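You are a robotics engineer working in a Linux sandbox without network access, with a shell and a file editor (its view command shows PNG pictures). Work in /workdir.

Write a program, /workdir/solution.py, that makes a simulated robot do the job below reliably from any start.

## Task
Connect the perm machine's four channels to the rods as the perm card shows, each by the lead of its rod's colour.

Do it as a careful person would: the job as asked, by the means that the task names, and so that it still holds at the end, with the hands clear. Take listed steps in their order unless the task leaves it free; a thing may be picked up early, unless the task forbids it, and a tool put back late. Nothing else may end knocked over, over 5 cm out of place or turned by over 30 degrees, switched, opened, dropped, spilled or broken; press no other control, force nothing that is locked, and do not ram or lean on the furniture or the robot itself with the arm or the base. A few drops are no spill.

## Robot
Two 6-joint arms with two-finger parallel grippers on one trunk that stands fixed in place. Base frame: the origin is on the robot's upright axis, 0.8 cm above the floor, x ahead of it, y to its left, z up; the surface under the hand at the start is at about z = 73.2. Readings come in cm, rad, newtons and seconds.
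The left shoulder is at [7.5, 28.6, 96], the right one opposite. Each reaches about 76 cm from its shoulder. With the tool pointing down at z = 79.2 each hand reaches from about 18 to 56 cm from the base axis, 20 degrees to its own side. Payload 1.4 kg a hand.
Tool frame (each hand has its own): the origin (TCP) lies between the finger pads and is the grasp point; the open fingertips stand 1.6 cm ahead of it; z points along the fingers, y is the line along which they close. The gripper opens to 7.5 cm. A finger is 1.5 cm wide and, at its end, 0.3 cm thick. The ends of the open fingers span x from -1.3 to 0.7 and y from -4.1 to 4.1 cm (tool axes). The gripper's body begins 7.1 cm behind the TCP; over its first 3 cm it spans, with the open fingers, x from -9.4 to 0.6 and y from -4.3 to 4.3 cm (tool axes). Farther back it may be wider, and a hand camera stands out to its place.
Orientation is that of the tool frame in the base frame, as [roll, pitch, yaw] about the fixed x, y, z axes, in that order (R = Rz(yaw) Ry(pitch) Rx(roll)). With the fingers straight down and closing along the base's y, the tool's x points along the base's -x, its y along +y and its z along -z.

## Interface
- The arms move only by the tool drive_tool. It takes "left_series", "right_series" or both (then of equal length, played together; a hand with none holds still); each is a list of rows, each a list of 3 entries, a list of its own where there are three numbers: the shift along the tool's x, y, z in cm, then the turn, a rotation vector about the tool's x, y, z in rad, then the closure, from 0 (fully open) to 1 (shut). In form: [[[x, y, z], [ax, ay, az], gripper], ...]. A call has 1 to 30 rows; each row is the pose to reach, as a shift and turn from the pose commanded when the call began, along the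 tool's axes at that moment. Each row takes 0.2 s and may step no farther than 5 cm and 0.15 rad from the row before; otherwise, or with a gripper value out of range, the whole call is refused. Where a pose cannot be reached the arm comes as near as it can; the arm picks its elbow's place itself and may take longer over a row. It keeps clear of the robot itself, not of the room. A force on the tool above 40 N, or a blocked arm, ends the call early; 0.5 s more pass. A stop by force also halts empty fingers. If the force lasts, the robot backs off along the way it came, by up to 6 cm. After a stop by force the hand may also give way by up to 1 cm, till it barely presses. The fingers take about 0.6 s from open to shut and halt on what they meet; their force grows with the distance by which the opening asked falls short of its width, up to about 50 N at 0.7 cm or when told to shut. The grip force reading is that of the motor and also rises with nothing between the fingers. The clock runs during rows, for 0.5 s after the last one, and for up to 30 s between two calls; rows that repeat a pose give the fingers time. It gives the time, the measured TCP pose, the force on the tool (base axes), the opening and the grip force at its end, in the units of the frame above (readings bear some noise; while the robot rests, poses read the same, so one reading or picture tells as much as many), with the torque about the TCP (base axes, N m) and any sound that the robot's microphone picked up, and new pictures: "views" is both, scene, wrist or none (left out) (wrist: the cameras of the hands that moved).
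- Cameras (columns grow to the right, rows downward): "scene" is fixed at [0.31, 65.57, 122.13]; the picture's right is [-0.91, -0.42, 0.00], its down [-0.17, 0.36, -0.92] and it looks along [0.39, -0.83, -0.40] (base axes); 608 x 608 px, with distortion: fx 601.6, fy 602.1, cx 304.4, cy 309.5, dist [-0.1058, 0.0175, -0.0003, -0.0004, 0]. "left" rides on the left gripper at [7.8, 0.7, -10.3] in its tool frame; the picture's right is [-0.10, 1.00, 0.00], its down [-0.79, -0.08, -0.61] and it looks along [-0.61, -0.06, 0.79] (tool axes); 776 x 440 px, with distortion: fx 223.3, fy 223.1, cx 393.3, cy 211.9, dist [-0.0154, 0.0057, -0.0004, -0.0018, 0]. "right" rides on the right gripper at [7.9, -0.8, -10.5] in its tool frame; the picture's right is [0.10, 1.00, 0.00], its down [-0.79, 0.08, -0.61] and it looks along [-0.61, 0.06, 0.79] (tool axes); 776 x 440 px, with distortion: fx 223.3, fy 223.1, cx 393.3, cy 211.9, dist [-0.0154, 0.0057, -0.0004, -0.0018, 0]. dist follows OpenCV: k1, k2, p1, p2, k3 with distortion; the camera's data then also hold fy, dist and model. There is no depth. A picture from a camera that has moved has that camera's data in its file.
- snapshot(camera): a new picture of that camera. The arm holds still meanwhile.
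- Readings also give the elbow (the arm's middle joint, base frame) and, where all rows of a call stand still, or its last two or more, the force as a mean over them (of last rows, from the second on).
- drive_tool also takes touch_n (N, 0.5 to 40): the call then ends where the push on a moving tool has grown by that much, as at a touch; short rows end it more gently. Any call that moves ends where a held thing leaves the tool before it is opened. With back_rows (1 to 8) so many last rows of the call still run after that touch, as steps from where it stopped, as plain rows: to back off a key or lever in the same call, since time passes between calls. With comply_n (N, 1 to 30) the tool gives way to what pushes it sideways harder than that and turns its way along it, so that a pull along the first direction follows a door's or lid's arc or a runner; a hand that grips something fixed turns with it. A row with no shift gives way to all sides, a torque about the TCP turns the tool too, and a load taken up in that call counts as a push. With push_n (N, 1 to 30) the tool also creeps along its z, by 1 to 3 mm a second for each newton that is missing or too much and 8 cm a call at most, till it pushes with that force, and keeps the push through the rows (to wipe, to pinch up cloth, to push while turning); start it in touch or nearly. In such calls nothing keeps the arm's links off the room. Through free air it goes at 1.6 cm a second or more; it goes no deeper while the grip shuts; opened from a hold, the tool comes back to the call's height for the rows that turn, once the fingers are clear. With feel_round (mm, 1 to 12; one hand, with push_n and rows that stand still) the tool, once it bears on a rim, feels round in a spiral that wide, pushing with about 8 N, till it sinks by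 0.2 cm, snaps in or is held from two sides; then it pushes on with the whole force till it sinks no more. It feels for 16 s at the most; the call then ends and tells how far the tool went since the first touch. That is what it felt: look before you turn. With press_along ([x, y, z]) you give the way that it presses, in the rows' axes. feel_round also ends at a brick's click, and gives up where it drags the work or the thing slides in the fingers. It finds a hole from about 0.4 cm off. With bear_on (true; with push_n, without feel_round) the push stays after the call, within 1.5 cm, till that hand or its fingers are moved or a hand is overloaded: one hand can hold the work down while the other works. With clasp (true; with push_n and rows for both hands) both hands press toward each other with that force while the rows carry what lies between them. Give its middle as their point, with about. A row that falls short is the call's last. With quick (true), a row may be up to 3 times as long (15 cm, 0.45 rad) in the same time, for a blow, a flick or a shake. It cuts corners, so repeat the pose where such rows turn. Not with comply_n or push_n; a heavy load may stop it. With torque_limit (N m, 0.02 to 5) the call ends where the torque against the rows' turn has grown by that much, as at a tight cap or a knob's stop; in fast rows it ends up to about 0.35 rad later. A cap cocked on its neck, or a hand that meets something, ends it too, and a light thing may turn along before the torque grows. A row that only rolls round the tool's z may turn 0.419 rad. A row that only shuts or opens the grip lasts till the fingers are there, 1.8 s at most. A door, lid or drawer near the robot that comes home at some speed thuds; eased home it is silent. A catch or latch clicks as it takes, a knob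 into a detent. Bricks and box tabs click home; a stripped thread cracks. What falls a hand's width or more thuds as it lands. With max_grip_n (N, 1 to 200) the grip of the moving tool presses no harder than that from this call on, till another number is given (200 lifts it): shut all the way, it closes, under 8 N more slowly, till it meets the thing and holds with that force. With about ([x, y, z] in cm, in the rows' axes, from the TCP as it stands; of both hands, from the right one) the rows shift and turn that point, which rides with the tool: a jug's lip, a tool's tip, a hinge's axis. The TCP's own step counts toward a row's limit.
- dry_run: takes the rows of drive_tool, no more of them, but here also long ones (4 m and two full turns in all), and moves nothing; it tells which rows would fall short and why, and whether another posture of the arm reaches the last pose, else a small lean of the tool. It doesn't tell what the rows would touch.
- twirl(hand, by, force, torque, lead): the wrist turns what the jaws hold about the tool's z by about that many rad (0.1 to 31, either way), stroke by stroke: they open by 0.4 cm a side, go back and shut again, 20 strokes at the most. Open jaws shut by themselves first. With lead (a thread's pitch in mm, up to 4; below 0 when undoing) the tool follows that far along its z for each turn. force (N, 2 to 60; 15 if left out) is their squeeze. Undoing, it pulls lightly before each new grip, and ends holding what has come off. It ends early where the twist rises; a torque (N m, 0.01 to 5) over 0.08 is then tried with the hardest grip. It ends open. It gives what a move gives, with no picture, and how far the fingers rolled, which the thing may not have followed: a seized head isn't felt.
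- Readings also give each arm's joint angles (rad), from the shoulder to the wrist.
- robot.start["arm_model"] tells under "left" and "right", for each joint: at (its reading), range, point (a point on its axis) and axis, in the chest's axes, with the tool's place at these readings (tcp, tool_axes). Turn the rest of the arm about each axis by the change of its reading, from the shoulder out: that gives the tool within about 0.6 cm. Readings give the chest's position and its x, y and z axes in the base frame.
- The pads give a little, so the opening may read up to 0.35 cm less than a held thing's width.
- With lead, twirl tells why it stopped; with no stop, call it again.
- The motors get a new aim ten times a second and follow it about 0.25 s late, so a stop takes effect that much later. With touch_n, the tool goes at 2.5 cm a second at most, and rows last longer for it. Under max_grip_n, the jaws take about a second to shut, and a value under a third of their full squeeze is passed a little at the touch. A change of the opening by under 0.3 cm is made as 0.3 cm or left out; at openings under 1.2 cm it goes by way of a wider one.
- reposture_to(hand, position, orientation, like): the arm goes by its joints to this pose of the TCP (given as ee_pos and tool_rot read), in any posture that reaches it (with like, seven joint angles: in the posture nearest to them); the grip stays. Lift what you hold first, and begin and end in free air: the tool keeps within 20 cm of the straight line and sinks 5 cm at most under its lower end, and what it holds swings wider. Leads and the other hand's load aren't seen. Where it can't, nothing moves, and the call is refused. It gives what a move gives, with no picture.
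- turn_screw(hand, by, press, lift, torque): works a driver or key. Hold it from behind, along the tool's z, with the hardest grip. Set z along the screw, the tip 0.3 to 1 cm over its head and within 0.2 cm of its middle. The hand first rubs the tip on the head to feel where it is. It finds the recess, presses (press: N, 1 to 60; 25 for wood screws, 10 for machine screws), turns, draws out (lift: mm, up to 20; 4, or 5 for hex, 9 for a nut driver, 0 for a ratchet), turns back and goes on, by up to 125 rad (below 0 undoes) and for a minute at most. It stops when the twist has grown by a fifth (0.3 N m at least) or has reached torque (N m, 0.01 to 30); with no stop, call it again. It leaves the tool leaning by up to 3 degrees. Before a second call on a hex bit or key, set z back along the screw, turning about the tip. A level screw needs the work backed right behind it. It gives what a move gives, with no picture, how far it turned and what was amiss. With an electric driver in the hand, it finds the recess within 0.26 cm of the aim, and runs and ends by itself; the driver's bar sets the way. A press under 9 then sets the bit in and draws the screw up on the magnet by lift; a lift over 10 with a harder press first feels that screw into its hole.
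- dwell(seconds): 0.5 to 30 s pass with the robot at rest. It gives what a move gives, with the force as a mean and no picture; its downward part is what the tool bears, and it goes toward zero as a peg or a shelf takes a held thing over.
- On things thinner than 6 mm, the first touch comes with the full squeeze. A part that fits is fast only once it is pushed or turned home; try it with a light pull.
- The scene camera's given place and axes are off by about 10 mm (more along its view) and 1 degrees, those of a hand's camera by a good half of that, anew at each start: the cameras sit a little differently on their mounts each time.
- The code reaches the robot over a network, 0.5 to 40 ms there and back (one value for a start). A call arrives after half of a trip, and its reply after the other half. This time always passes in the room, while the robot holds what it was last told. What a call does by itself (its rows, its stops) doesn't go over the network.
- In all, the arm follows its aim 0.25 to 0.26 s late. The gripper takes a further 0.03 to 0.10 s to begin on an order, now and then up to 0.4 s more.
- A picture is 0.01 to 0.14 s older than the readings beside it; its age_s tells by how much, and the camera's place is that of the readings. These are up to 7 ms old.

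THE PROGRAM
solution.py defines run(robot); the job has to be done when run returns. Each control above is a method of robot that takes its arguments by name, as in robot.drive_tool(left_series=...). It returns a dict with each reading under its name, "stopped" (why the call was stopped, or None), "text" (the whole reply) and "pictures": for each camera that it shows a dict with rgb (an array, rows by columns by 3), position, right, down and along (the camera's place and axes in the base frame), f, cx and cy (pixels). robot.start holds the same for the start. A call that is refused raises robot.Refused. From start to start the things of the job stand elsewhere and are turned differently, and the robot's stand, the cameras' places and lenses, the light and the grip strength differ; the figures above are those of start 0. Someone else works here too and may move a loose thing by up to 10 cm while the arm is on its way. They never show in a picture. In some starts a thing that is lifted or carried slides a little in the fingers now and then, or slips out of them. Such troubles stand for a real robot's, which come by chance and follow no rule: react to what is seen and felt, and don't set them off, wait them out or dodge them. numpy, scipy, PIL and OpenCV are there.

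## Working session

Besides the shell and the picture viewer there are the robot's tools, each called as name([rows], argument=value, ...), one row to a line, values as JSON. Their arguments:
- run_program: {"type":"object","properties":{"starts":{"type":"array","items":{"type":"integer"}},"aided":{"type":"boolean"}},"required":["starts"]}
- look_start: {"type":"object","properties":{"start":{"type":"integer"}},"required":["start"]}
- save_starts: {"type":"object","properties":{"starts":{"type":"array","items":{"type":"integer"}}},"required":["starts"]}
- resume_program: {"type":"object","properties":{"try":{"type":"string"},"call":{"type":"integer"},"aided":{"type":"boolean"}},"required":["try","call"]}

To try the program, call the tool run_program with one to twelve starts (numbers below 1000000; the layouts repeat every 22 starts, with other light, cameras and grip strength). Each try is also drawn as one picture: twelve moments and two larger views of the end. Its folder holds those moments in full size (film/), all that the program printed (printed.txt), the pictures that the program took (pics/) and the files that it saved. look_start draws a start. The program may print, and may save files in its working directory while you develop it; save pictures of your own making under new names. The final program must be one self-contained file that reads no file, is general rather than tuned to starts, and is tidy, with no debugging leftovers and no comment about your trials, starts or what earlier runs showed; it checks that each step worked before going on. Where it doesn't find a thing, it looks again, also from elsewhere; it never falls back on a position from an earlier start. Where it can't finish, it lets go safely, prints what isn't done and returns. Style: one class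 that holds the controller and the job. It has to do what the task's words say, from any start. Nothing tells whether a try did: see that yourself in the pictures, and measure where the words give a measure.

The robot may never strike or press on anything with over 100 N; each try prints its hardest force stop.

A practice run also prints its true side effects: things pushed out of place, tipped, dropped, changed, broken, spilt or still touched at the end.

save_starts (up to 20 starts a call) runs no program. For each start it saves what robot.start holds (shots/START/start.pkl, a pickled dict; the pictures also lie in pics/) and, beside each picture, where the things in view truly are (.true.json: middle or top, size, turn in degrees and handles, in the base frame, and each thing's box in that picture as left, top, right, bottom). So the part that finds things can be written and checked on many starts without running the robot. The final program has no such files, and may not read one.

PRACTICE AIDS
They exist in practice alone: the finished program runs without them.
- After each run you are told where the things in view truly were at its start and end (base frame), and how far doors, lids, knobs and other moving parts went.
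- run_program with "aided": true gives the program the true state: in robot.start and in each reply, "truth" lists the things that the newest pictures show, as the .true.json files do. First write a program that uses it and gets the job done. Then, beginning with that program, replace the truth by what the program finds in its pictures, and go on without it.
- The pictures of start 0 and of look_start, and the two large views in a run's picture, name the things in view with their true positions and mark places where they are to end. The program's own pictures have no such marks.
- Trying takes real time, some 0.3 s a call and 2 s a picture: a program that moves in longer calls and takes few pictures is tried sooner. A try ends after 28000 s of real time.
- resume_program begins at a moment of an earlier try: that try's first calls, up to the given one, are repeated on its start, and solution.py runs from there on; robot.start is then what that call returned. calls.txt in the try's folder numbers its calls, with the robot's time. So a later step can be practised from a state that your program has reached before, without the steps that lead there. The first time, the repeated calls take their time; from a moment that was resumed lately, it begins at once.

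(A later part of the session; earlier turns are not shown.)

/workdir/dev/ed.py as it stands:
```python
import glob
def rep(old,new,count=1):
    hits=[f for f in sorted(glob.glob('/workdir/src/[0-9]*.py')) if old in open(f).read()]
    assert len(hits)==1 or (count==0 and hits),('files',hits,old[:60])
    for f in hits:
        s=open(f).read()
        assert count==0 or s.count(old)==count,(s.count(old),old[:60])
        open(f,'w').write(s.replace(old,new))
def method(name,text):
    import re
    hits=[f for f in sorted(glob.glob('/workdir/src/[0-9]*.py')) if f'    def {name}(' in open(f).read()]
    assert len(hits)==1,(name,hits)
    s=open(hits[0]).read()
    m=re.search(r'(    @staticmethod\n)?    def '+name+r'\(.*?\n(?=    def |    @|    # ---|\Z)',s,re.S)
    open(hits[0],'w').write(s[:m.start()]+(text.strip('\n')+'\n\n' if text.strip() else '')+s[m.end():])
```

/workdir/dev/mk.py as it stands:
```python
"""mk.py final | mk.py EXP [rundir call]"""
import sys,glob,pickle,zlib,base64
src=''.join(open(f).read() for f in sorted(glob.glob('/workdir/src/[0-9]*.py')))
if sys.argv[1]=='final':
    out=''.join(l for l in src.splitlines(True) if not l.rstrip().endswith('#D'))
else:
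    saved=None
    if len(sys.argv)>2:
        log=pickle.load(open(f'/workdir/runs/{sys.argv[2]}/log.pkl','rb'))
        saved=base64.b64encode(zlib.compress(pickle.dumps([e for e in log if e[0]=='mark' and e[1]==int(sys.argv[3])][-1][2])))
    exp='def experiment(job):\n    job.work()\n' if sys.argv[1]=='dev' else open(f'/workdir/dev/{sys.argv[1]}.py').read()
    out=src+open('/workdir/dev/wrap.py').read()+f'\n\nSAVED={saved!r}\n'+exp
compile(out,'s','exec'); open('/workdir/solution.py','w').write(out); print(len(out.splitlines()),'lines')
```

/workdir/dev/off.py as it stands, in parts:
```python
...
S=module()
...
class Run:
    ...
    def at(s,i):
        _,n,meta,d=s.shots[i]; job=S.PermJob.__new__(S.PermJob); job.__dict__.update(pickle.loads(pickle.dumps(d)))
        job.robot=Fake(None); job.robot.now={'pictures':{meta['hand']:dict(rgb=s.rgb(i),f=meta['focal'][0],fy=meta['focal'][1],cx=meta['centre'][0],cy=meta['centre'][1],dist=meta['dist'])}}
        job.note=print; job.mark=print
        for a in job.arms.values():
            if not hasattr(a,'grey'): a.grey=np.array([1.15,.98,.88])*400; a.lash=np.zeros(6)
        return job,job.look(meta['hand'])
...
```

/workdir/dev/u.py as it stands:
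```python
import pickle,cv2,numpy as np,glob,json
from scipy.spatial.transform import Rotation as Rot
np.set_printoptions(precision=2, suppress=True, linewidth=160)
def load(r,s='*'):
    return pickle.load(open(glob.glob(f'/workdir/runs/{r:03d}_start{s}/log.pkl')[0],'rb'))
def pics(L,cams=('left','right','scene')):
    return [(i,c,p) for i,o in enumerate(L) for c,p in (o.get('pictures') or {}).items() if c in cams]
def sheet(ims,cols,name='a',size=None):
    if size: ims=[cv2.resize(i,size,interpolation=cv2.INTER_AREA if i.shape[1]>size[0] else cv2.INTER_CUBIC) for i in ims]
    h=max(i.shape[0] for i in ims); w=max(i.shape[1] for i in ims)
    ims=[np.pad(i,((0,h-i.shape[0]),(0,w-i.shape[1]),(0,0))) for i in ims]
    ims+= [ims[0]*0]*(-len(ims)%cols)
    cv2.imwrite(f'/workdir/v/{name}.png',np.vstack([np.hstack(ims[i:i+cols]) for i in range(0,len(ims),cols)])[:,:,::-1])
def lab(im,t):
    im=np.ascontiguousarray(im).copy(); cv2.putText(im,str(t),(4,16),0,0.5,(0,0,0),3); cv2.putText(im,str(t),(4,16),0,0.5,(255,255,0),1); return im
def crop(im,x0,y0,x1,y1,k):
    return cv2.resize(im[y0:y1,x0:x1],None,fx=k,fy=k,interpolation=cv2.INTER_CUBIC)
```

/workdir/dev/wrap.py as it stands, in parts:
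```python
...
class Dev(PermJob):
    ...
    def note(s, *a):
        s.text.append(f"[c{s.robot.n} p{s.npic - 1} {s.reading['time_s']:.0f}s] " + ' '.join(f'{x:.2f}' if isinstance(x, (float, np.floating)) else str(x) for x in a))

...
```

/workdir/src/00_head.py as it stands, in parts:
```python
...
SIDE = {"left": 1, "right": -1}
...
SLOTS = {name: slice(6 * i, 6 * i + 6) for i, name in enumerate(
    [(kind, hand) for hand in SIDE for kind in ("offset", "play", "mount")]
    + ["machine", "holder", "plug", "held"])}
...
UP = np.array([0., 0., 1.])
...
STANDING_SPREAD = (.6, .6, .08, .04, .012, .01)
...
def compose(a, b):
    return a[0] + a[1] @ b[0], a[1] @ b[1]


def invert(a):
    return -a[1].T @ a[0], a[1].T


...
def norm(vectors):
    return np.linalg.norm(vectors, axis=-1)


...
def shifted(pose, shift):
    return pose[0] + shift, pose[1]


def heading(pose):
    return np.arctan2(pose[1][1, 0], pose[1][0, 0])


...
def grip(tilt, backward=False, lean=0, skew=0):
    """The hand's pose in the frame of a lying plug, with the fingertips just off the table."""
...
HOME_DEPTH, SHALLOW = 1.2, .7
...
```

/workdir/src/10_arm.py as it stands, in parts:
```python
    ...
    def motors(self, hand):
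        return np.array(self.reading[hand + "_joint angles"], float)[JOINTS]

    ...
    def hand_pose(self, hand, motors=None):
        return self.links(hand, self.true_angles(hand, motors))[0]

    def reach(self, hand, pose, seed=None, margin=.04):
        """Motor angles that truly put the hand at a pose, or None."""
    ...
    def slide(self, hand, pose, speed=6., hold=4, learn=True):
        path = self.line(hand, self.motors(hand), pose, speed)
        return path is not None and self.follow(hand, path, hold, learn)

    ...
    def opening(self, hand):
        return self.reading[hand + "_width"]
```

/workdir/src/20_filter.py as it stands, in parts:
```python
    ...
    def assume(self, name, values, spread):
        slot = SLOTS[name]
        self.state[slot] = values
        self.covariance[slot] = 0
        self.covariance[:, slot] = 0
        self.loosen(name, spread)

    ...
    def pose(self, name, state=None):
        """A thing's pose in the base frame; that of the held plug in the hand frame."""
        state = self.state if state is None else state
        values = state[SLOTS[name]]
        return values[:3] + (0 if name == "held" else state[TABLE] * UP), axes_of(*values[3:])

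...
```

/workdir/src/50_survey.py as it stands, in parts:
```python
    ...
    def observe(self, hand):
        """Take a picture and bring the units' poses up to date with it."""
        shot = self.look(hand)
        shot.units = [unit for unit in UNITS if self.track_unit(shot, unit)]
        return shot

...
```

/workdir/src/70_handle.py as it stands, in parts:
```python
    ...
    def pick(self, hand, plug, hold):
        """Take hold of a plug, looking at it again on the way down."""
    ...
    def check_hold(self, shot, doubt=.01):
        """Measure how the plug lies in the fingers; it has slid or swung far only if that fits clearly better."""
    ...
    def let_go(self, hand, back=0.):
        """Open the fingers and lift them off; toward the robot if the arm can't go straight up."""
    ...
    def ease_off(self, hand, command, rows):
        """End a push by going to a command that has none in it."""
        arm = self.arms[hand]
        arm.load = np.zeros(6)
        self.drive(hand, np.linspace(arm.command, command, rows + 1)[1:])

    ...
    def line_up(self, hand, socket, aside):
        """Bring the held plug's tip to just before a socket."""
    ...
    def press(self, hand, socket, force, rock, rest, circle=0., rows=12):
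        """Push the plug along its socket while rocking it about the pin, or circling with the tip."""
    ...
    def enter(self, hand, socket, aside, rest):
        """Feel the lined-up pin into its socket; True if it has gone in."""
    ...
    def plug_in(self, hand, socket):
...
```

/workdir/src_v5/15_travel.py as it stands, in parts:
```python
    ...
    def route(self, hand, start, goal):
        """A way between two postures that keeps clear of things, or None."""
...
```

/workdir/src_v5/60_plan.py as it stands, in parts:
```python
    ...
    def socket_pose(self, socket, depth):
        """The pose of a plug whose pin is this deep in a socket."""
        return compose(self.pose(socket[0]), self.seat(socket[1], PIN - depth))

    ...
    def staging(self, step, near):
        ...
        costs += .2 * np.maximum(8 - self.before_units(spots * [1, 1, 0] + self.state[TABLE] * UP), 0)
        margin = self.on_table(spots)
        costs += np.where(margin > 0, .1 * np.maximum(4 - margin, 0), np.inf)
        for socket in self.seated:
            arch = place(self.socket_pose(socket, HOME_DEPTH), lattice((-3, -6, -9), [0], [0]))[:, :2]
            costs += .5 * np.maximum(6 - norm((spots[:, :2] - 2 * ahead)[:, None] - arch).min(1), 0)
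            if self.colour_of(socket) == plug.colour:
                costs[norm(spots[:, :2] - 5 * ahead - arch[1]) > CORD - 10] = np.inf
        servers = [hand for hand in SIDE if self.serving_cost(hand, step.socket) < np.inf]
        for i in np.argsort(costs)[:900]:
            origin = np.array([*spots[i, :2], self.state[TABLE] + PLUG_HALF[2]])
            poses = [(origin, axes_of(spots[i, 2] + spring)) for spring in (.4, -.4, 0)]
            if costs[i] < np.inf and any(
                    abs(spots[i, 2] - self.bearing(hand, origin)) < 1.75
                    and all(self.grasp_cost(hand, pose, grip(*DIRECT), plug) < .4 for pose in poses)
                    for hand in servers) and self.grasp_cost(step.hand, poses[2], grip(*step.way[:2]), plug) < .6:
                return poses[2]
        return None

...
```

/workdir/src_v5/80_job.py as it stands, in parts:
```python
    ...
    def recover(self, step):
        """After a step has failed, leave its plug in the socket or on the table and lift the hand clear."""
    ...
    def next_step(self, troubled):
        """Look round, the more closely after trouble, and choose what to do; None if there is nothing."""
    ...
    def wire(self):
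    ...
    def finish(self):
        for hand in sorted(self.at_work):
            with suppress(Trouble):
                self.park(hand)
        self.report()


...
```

resume_program(try="032_start329", call=555)

```text
start 329: the program ran to its end; ended at 1192 s after 33 calls; force stops 0; side effects: none; picture: runs/035_start329/film.png
truly, at the start (base frame, cm): red lead middle [39.1, 1.7, 73.6]; red plug middle [41.5, 24.8, 74.0], turned 174.0 degrees; red plug middle [36.0, -21.4, 74.0], turned 171.0 degrees; blue lead middle [39.2, -11.6, 73.6]; blue plug middle [39.0, 11.0, 74.0], turned -164.0 degrees; blue plug middle [36.7, -34.6, 74.0], turned 177.0 degrees; yellow lead middle [42.8, -8.8, 73.6]; yellow plug middle [43.7, 14.4, 74.0], turned 177.0 degrees; yellow plug middle [41.6, -32.1, 74.0], turned 177.0 degrees; green lead middle [55.1, -3.3, 73.6]; green plug middle [47.4, -25.3, 74.0], turned 162.0 degrees; perm rod holder middle [58.9, -21.9, 76.7], turned -96.0 degrees; perm machine middle [58.7, 2.1, 79.3], turned -97.0 degrees
truly, at the end (base frame, cm): red lead middle [39.8, -12.5, 75.3]; red plug middle [52.1, -7.5, 77.5], turned 85.0 degrees; red plug middle [52.0, -19.0, 77.5], turned -95.0 degrees; blue lead middle [40.4, -7.1, 74.4]; blue plug middle [53.1, 6.8, 77.5], turned 85.0 degrees; blue plug middle [37.0, -29.4, 74.0], turned 176.0 degrees; yellow lead middle [42.0, -14.2, 74.5]; yellow plug middle [52.5, -2.8, 77.5], turned 85.0 degrees; yellow plug middle [41.7, -35.3, 74.0], turned 166.0 degrees; green lead middle [48.0, -0.5, 75.2]; green plug middle [52.8, 2.0, 77.6], turned 85.0 degrees; green plug middle [52.5, -14.2, 77.5], turned -96.0 degrees; perm machine middle [59.8, -1.0, 79.2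], turned -95.0 degrees; perm rod holder middle [59.0, -22.1, 76.7], turned -96.0 degrees; perm card middle [84.4, -20.6, 86.6], turned -97.0 degrees
```

```bash
cd /workdir; grep -v "depth (\|pursue\|finger place\|MARK\|] press" runs/035*/notes.txt | cut -c1-130 | head -40
```

```text
[c557 p0 1136s] scan 1 b(34.8,-30.4,-97) y(39.1,-36.5,-106) g(43.7,20.2,83) ['machine', 'holder']
[c557 p0 1136s] STEP ('green', 'right', (45, False, 0, 0)) ('machine', 1) 1.93 [43.69 20.21 73.71] None
[c559 p1 1143s] hover [-0.14 -0.53  0.25] -2.65
[c561 p2 1146s] plug 28 0.89 1.07 [43.57 19.65  0.88  1.4  -0.03 -0.52]
[c562 p2 1148s] settle [-0.01  0.04 -0.1 ]
[c566 p2 1154s] width 1.30 55.30
[c568 p3 1156s] held 35 0.91 0.91 [ 0.17 -0.   -1.55 -0.    0.77  0.  ] 1.30
[c571 p4 1164s] held 35 0.91 0.91 [ 0.16 -0.01 -1.57 -0.01  0.78  0.  ] 1.30
[c571 p4 1164s] line up [-3.64  0.04  2.35]
[c573 p5 1166s] held 41 0.91 0.91 [ 0.11 -0.01 -1.61 -0.    0.81  0.  ] 1.30
[c573 p5 1166s] line up [-2.    0.19 -0.19]
[c575 p6 1168s] held 41 0.88 0.88 [ 0.11 -0.01 -1.61 -0.01  0.82  0.  ] 1.30
[c575 p6 1168s] line up [-0.65  0.11 -0.02]
[c578 p7 1174s] held 41 0.94 0.94 [ 0.12 -0.01 -1.61 -0.01  0.82  0.  ] 1.30
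[c578 p7 1174s] gauge [-0.22  0.18 -0.11] unit [52.96 -2.62  0.06] [-7.28  0.62 -0.07] F [0.5, 5.5, -2.0]
[c581 p8 1180s] held 41 0.84 0.84 [ 0.11 -0.01 -1.61 -0.01  0.82  0.  ] 1.30
[c581 p8 1180s] gauge [ 0.33 -0.01  0.12] unit [52.88 -2.81  0.02] [-7.37  0.81 -0.36] F [-3.2, 3.4, -4.2]
[c582 p8 1183s] SOUND {'heard': 'snap'}
[c583 p9 1183s] held 41 0.93 0.93 [ 0.12 -0.01 -1.61 -0.01  0.82  0.  ] 1.30
[c583 p9 1183s] gauge [ 1.17 -0.01  0.12] unit [52.83 -2.94  0.03] [-7.37  0.9  -0.57] F [-5.5, 5.3, -4.7]
```

```bash
cd /workdir/dev; cat > e_edge.py <<'E'
def experiment(job):
    step = job.next_step(False)
    hand = step.hand
    for lean in (0, 6, -6, 10, -10):
        try:
            job.pick(hand, step.plug, grip(45, False, lean))
        except Trouble as t:
            job.note("TROUBLE", t)
        if job.holding and job.opening(hand) > 1.6:
            break
        job.let_go(hand)
    else:
        return
    job.slide(hand, shifted(job.hand_pose(hand), 4 * UP), hold=3, learn=False)
    job.check_hold(job.observe(hand), .15)
    job.plug_in(hand, step.socket)
    job.let_go(hand, 1.5)
E
python mk.py e_edge 032_start329 385
```

```text
1939 lines
```

resume_program(try="032_start329", call=385)

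```text
start 329: the program ran to its end; ended at 963 s after 78 calls; force stops 0; side effects: none; picture: runs/036_start329/film.png
truly, at the start (base frame, cm): red lead middle [39.1, 1.7, 73.6]; red plug middle [41.5, 24.8, 74.0], turned 174.0 degrees; red plug middle [36.0, -21.4, 74.0], turned 171.0 degrees; blue lead middle [39.2, -11.6, 73.6]; blue plug middle [39.0, 11.0, 74.0], turned -164.0 degrees; blue plug middle [36.7, -34.6, 74.0], turned 177.0 degrees; yellow lead middle [42.8, -8.8, 73.6]; yellow plug middle [43.7, 14.4, 74.0], turned 177.0 degrees; yellow plug middle [41.6, -32.1, 74.0], turned 177.0 degrees; green lead middle [55.1, -3.3, 73.6]; green plug middle [47.4, -25.3, 74.0], turned 162.0 degrees; perm rod holder middle [58.9, -21.9, 76.7], turned -96.0 degrees; perm machine middle [58.7, 2.1, 79.3], turned -97.0 degrees
truly, at the end (base frame, cm): red lead middle [39.0, 1.7, 73.6]; red plug middle [41.5, 24.9, 74.0], turned 174.0 degrees; red plug middle [36.0, -21.4, 74.0], turned 171.0 degrees; blue lead middle [41.0, -6.8, 74.3]; blue plug middle [53.0, 8.2, 77.5], turned 78.0 degrees; blue plug middle [37.0, -29.3, 74.0], turned 177.0 degrees; yellow lead middle [42.8, -8.5, 73.6]; yellow plug middle [43.5, 14.8, 74.0], turned -178.0 degrees; yellow plug middle [41.6, -31.7, 74.0], turned 178.0 degrees; green lead middle [47.6, 0.1, 75.3]; green plug middle [52.1, 3.5, 77.6], turned 80.0 degrees; green plug middle [52.5, -14.2, 77.5], turned -96.0 degrees; perm machine middle [58.7, -0.3, 79.2], turned -102.0 degrees; perm rod holder middle [59.0, -22.0, 76.7], turned -96.0 degrees; perm card middle [84.4, -20.6, 86.6], turned -97.0 degrees
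```

```bash
cd /workdir; grep -v "depth (\|pursue\|finger place\|MARK\|] press\|settle" runs/036*/notes.txt | cut -c1-110 | head -40
```

```text
[c387 p0 844s] scan 1 r(34.3,-22.3,-103) b(34.9,-30.4,-95) y(39.4,-32.9,-94) y(43.4,13.1,87) g(43.9,20.1,82) r
[c389 p1 850s] hover [-0.24 -0.42  0.29] -2.87
[c391 p2 853s] plug 28 0.89 0.37 [43.56 19.65  0.96  1.37 -0.02 -0.56]
[c400 p2 867s] width 1.33 55.80
[c404 p3 873s] hover [-0.3   0.28 -0.14] 1.72
[c406 p4 875s] plug 28 0.93 0.73 [43.33 19.87  0.86  1.42 -0.03 -0.4 ]
[c411 p4 882s] width 1.31 54.80
[c415 p5 889s] hover [-0.21 -0.    0.19] -0.43
[c417 p6 891s] plug 27 0.89 0.76 [43.04 19.91  1.    1.39 -0.02 -0.54]
[c422 p6 898s] width 1.31 54.60
[c426 p7 904s] hover [-0.3   0.12 -0.08] -0.01
[c428 p8 907s] plug 28 0.82 0.70 [42.78 20.05  0.93  1.39 -0.02  0.88]
[c437 p8 921s] width 1.85 42.30
[c439 p9 923s] held 32 0.92 0.92 [ 0.09 -0.01 -1.61  0.01  0.71 -0.06] 1.85
[c442 p10 931s] held 32 0.98 0.98 [ 0.09 -0.02 -1.61  0.    0.72  0.09] 1.85
[c442 p10 931s] line up [-3.83 -0.25  2.14]
[c444 p11 934s] held 40 0.84 0.84 [ 0.07 -0.03 -1.64 -0.    0.74  0.08] 1.85
[c444 p11 934s] line up [-2.12 -0.13 -0.33]
[c446 p12 936s] held 40 1.00 1.00 [ 0.04 -0.02 -1.67  0.    0.76  0.08] 1.85
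[c446 p12 936s] line up [-0.73  0.27 -0.14]
[c448 p13 938s] held 40 0.80 0.80 [ 0.03 -0.02 -1.68 -0.    0.76 -0.02] 1.85
[c448 p13 938s] line up [-2.08 -0.18 -0.55]
[c450 p14 940s] held 40 0.92 0.92 [ 0.03 -0.01 -1.68  0.    0.77 -0.03] 1.85
[c450 p14 940s] line up [-0.59  0.19  0.05]
[c453 p15 946s] held 41 0.99 0.99 [ 0.03 -0.01 -1.68 -0.01  0.77  0.11] 1.85
[c453 p15 946s] gauge [ 0.27 -0.03  0.03] unit [51.97 -1.1   0.04] [-14.69   0.84  -0.14] F [2.9, 7.9, -1.3]
[c456 p16 952s] held 41 0.95 0.95 [ 0.05 -0.02 -1.66 -0.    0.75  0.09] 1.85
[c456 p16 952s] gauge [ 0.82 -0.02  0.13] unit [51.9  -1.42 -0.05] [-14.91   0.98  -0.45] F [-2.5, 7.5, -1.6]
[c457 p16 955s] SOUND {'heard': 'snap'}
[c458 p17 955s] held 41 0.95 0.95 [ 0.05 -0.01 -1.66 -0.01  0.75  0.11] 1.85
[c458 p17 955s] gauge [ 1.23 -0.02  0.12] unit [51.93 -1.6   0.04] [-15.01   1.01  -0.62] F [-5.8, 9.2, -3.4]
```

```bash
cd /workdir; grep -v "depth (\|pursue\|finger place\|MARK\|] press" runs/032_start325/notes.txt | sed -n '8,18p' | cut -c1-200; echo; grep "scan\|STEP" runs/032_start326/notes.txt | tail -8 | cut -c1-200; echo;  grep "scan\|STEP\|hover" runs/032_start314/notes.txt | sed -n 4,6p | cut -c1-200; cd dev; cat > t33.py <<'E'
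from off import *
np.set_printoptions(precision=2,suppress=True,linewidth=200)
r=Run(32,325); job,shot=r.at(20); job.note=lambda *a:None; job.check_hold(shot,.15); st=job.attempts[-1][0]
t=S.compose(st.spot,S.invert(job.pose('held'))); g=job.reach('right',S.shifted(t,2*S.UP)); print(t[0],g,job.motors('right'),job.arms['right'].limits)
print(g is not None and job.route('right',job.motors('right'),g) is None)
E
python t33.py
```

```text
[c47 p17 108s] scan 1 b(40.9,-19.8,-98) y(42.6,-32.8,-93) r(40.3,-41.8,-86) r(36.4,4.2,96) g(44.3,-38.7,-82) g(49.0,7.0,80) y(45.8,13.3,87) b(40.7,26.4,92) ['machine', 'holder']
[c47 p17 108s] STEP ('green', 'right', (35, False, 0, 0)) ('machine', 1) 1.97 [49.01  6.96 74.76] (array([43.95, 19.34, 74.78]), 80)
[c49 p18 115s] hover [-0.03  0.08  0.01] 1.71
[c51 p19 117s] plug 56 1.00 0.32 [48.98  7.06  0.6   1.43 -0.03 -0.03]
[c52 p19 119s] settle [-0.36  0.27 -0.23]
[c54 p19 123s] settle [ 0.21 -0.09 -0.06]
[c58 p19 128s] width 1.30 50.00
[c60 p20 130s] held 35 0.89 1.12 [ 0.01  0.03 -1.33 -0.    0.55  0.  ] 1.30
[c60 p20 130s] TROUBLE the plug didn't get to its place
[c76 p26 165s] scan 4 y(42.4,-32.8,-95) b(40.8,-19.8,-98) r(40.2,-42.0,-85) g(44.1,-39.0,-91) r(36.4,4.3,95) g(48.9,7.0,81) y(45.9,13.4,85) b(40.8,26.4,93) ['machine', 'holder']
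[c76 p26 165s] STEP ('green', 'left', (0, True, 0, 0)) ('machine', 1) 2.58 [48.87  6.96 74.87] (array([43.9 , 19.33, 74.91]), 80)

[c361 p114 665s] scan 1 y(42.4,-16.4,-73) ['machine', 'holder']
[c361 p114 665s] STEP ('yellow', 'right', (0, False, 0, 0)) ('holder', 3) 1.07 [ 42.37 -16.44  75.02] (array([ 40.  , -18.97,  75.04]), -40)
[c380 p118 704s] scan 1 y(40.4,-19.5,-77) ['machine', 'holder']
[c380 p118 704s] STEP ('yellow', 'right', (20, False, 0, 0)) ('holder', 3) 2.40 [ 40.39 -19.52  75.01] (array([ 36.  , -20.95,  75.04]), -40)
[c397 p122 736s] scan 1 y(36.2,-22.5,-87) ['machine', 'holder']
[c397 p122 736s] STEP ('yellow', 'right', (0, False, 0, 0)) ('holder', 3) 2.08 [ 36.24 -22.53  75.04] (array([ 40.  , -20.95,  75.06]), -40)
[c414 p126 769s] scan 1 y(40.7,-22.0,-71) ['machine', 'holder']
[c414 p126 769s] STEP ('yellow', 'right', (45, False, 0, 0)) ('holder', 3) 0.59 [ 40.67 -22.02  75.02] None

[c55 p20 122s] scan 2 r(30.6,6.5,133) b(38.7,-14.8,-80) g(38.0,-20.2,-80) y(43.8,-24.2,-96) y(34.9,20.3,98) r(43.2,-36.3,-84) b(30.6,30.7,98) g(44.5,24.4,84) ['machine', 'holder']
[c55 p20 122s] STEP ('green', 'left', (0, False, 0, 0)) ('machine', 1) 5.90 [44.52 24.45 75.18] (array([34.  , 27.88, 74.98]), 80)
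[c59 p21 137s] hover [ 0.18  0.38 -0.29] 3.20
[43.85 18.61 75.91] [ 0.9   1.46  0.26  0.89  1.28 -0.46] [ 0.66  1.02  1.06  0.58  1.12 -0.7 ] [[-2.58 -1.54  0.03 -1.54  0.03 -2.06]
 [ 3.02  2.06  2.77  1.54  3.11  2.06]]
False
```

```bash
cd /workdir/dev; python - <<'E'
from ed import *
rep('''        servers = [hand for hand in SIDE if self.serving_cost''','''        for old, _ in self.attempts:
            if old.spot and old.socket == step.socket and old is not step:
                costs += .4 * (abs(spots[:, 2] - heading(old.spot)) < .1)  # it has sprung back from there
        servers = [hand for hand in SIDE if self.serving_cost''')
rep("grip(*step.way[:2]), plug) < .6:","grip(*step.way[:2]), plug, 1.3) < .6:")
E
grep -n "MARK step\|STEP" ../runs/032_start310/notes.txt | tail -7 | cut -c1-100; cat > e_re.py <<'E'
def experiment(job):
    step = job.next_step(False)
    hand, socket = step.hand, step.socket
    job.pick(hand, step.plug, grip(*step.way))
    job.slide(hand, shifted(job.hand_pose(hand), 4 * UP), hold=3, learn=False)
    job.check_hold(job.observe(hand), .15)
    job.line_up(hand, socket, (0, 0))
    rest = job.socket_pose(socket, HOME_DEPTH); standing = job.state[SLOTS[socket[0]]].copy()
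    job.note("NOTE entered", job.enter(hand, socket, (0, 0), rest))
    job.press(hand, socket, 0, 0, rest, rows=6)
    job.ease_off(hand, job.motors(hand) + job.arms[hand].sag, 3)
    job.assume(socket[0], standing, STANDING_SPREAD)
    job.recover(step)
    job.wire()
    job.finish()
E
```

```text
223:[c261 p90 479s] MARK step
225:[c263 p91 484s] STEP ('red', 'right', (45, False, 0, 0)) ('machine', 3) 0.32 [40.25 11.39 74.89]
256:[c295 p101 540s] MARK step
258:[c297 p102 544s] STEP ('yellow', 'right', (45, False, 0, 0)) ('holder', 3) 3.34 [ 46.64 -23.39  
297:[c337 p116 605s] MARK step
299:[c339 p117 609s] STEP ('blue', 'right', (45, False, 0, 0)) ('holder', 2) 0.08 [ 38.71 -27.85  74
330:[c374 p128 669s] MARK step
```

```bash
cd /workdir/dev; python mk.py e_re 032_start310 295
```

```text
1940 lines
```

resume_program(try="032_start310", call=295)

```text
start 310: the program ran to its end; ended at 710 s after 95 calls; force stops 0; side effects: none; picture: runs/037_start310/film.png
truly, at the start (base frame, cm): red lead middle [37.6, -15.9, 75.0]; red plug middle [40.0, 7.2, 75.4], turned 174.0 degrees; red plug middle [35.0, -39.1, 75.4], turned 174.0 degrees; blue lead middle [46.6, 1.0, 75.0]; blue plug middle [53.3, 23.3, 75.4], turned 164.0 degrees; blue plug middle [39.8, -21.2, 75.4], turned 164.0 degrees; yellow lead middle [44.5, -1.3, 75.2]; yellow plug middle [45.7, 20.9, 75.4], turned 154.0 degrees; yellow plug middle [45.5, -23.7, 75.4], turned 164.0 degrees; green lead middle [47.9, -9.1, 75.1]; green plug middle [47.1, 14.0, 75.4], turned -172.0 degrees; green plug middle [46.8, -32.4, 75.4], turned 179.0 degrees; perm rod holder middle [58.9, -23.6, 78.1], turned -92.0 degrees; perm machine middle [62.4, 0.7, 80.6], turned -90.0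 degrees
truly, at the end (base frame, cm): red lead middle [42.7, -12.6, 76.8]; red plug middle [55.2, -6.4, 78.9], turned 90.0 degrees; red plug middle [54.4, -20.5, 78.9], turned -95.0 degrees; blue lead middle [46.4, -8.7, 76.7]; blue plug middle [55.3, 8.0, 78.9], turned 90.0 degrees; blue plug middle [54.0, -25.3, 78.9], turned -95.0 degrees; yellow lead middle [45.1, -14.7, 76.7]; yellow plug middle [55.2, -1.6, 78.9], turned 90.0 degrees; yellow plug middle [53.5, -30.1, 78.9], turned -95.0 degrees; green lead middle [43.4, -5.8, 76.5]; green plug middle [55.2, 3.2, 78.9], turned 90.0 degrees; green plug middle [54.9, -15.7, 78.9], turned -95.0 degrees
Done: the four channels are connected to the rods as the card shows.
seated 8 steps 9 ssssssss [1.31 1.39 1.33 1.32 1.28 1.32 1.2  1.34]
```

```bash
cd /workdir; grep -v "pursue\|finger place\|MARK\|] press\|] held\|line up" runs/037*/notes.txt | grep -v "depth ('machine" | cut -c1-130 | head -60
```

```text
[c297 p0 544s] scan 1 b(38.7,-27.9,-84) y(46.6,-23.4,-42) ['machine', 'holder']
[c299 p1 549s] hover [ 0.05 -0.07 -0.1 ] -0.36
[c301 p2 551s] plug 34 1.00 0.82 [ 46.66 -23.44   0.61  -0.74  -0.01  -0.02]
[c302 p2 553s] settle [-0.17 -0.11 -0.09]
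[c306 p2 558s] width 1.32 54.60
[c321 p9 578s] gauge [0.51 0.04 0.08] unit [ 55.74 -21.32   0.01] [-4.19  0.61 -0.06] F [1.6, 0.8, -3.1]
[c324 p10 584s] gauge [1.09 0.03 0.05] unit [ 55.62 -21.31  -0.16] [-4.08  0.21 -0.27] F [-5.1, 1.0, -1.4]
[c324 p10 584s] NOTE entered True
[c332 p12 603s] depth ('holder', 0) 54 0.76 0.97 0.10 [ 0.12 -0.01  0.  ]
[c332 p12 603s] depth ('holder', 1) 53 0.92 0.97 0.10 [ 0.08  0.02 -0.02]
[c332 p12 603s] depth ('holder', 2) 57 0.11 0.17 -0.50 [-0.46 -0.04  0.  ]
[c332 p12 603s] depth ('holder', 3) 61 0.87 0.98 -0.40 [-0.44  0.02 -0.02]
[c332 p12 603s] STEP ('yellow', 'right', (45, False, 0, 0)) ('holder', 3) 3.82 [ 53.43 -28.3   78.26] None
[c332 p12 603s] NOTE push again 0.76
[c334 p13 607s] hover [ 0.4   0.01 -0.27] -1.62
[c336 p14 609s] plug 35 0.89 4.65 [ 53.63 -28.28   3.97  -0.09   0.03   0.08]
[c337 p14 612s] settle [ 0.1  -0.02  0.14]
[c341 p14 616s] width 1.32 55.10
[c343 p15 620s] gauge [1.25 0.03 0.07] unit [ 55.57 -21.37  -0.21] [-4.05  0.58 -0.31] F [-8.4, 0.4, -3.6]
[c344 p15 623s] SOUND {'heard': 'snap'}
[c345 p16 623s] gauge [1.6  0.03 0.04] unit [ 55.48 -21.43  -0.29] [-4.17  0.63 -0.34] F [-12.3, 0.1, -2.7]
[c352 p17 636s] scan 1 b(38.7,-27.9,-84) ['machine']
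[c352 p17 636s] STEP ('blue', 'right', (45, False, 0, 0)) ('holder', 2) 0.07 [ 38.74 -27.88  74.9 ] None
[c354 p18 643s] hover [-0.2   0.02  0.11] -0.58
[c356 p19 645s] plug 29 0.97 0.42 [ 38.55 -27.89   0.78  -1.47  -0.05  -0.04]
[c357 p19 648s] settle [-0.03  0.24  0.07]
[c361 p19 652s] width 1.32 55.20
[c373 p24 672s] gauge [-0.17 -0.1  -0.13] unit [ 55.77 -21.27  -0.07] [-3.88 -0.28 -0.09] F [-4.2, 1.4, 1.5]
[c376 p25 679s] gauge [0.71 0.01 0.12] unit [ 55.7  -21.32  -0.11] [-3.93 -0.67 -0.32] F [-4.2, 1.6, -1.5]
[c378 p26 682s] gauge [1.03 0.   0.1 ] unit [ 55.57 -21.49  -0.28] [-3.82 -0.66 -0.41] F [-11.6, 1.8, -2.4]
[c379 p26 685s] SOUND {'heard': 'snap'}
[c380 p27 685s] gauge [1.23 0.01 0.1 ] unit [ 55.56 -21.45  -0.31] [-3.95 -0.68 -0.46] F [-12.8, 1.9, -2.9]
[c389 p29 705s] depth ('holder', 0) 56 0.79 0.98 0.10 [ 0.12 -0.    0.01]
[c389 p29 705s] depth ('holder', 1) 54 0.93 0.98 0.10 [ 0.08  0.04 -0.01]
[c389 p29 705s] depth ('holder', 2) 55 0.93 0.98 0.10 [0.14 0.01 0.01]
[c389 p29 705s] depth ('holder', 3) 59 0.83 0.96 0.00 [ 0.    0.01 -0.02]
```

```bash
cd /workdir/dev; cat > t40.py <<'E'
from off import *
import re,sys,collections
np.set_printoptions(precision=1,suppress=True,linewidth=200)
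rows=[];F=collections.Counter()
for d in sorted(glob.glob('/workdir/runs/'+sys.argv[1]+'_*')):
    log=pickle.load(open(d+'/log.pkl','rb')); m=[e for e in log if e[0]=='mark']
    if len(m)<12: continue
    a,b=m[1][2]['state'],[e for e in log if e[0]=='shot'][-1][3]['state']; row=[]
    for u in S.UNITS:
        mid=lambda s:s[S.SLOTS[u]][:2]+6*np.array([np.cos(s[S.SLOTS[u]][3]),np.sin(s[S.SLOTS[u]][3])])
        row+=[np.linalg.norm(mid(b)-mid(a)),np.degrees(b[S.SLOTS[u]][3]-a[S.SLOTS[u]][3])]
    t=open(d+'/notes.txt').read(); f=[int(x) for x in re.findall(r'press (\d+)\n.*snap',t)]; F.update(f)
    rows.append((max(row[0],row[2]),d.split('/')[-1],np.array(row),f))
for r in sorted(rows,key=lambda r:-r[0])[:8]: print(*r[1:])
print(len(rows),sorted(F.items()),np.median([r[2] for r in rows],0))
E
python t40.py '0[23][2-7]'
```

```text
026_start87 [  4.6 -19.6   1.1   3.6] [18, 20, 18, 15, 20, 15, 20]
032_start329 [ 3.1  2.7  0.3 -0.1] [12, 18, 12, 12, 20, 15, 18]
026_start74 [ 1.4 -6.6  2.7  0.1] [12, 18, 15, 15, 15, 18, 18, 21]
023_start2 [ 0.2  0.2  2.4 -3.6] [12, 20, 15, 15, 18, 18, 20, 20]
026_start71 [ 0.3 -0.1  2.4 -2.1] [12, 15, 18, 12, 15, 12, 12, 15]
023_start6 [ 0.3 -1.7  2.3 -0.9] [15, 18, 20, 20, 18, 21, 15, 18]
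032_start314 [ 0.1 -0.3  2.3 -0.5] [15, 18, 15, 15, 12, 20, 12, 21]
027_start68 [ 0.1 -0.3  2.2 -3.5] [12, 20, 15, 15, 18, 15, 20, 18]
50 [(12, 76), (15, 117), (18, 104), (20, 78), (21, 18), (22, 2)] [ 0.3 -0.3  1.1 -0.2]
```

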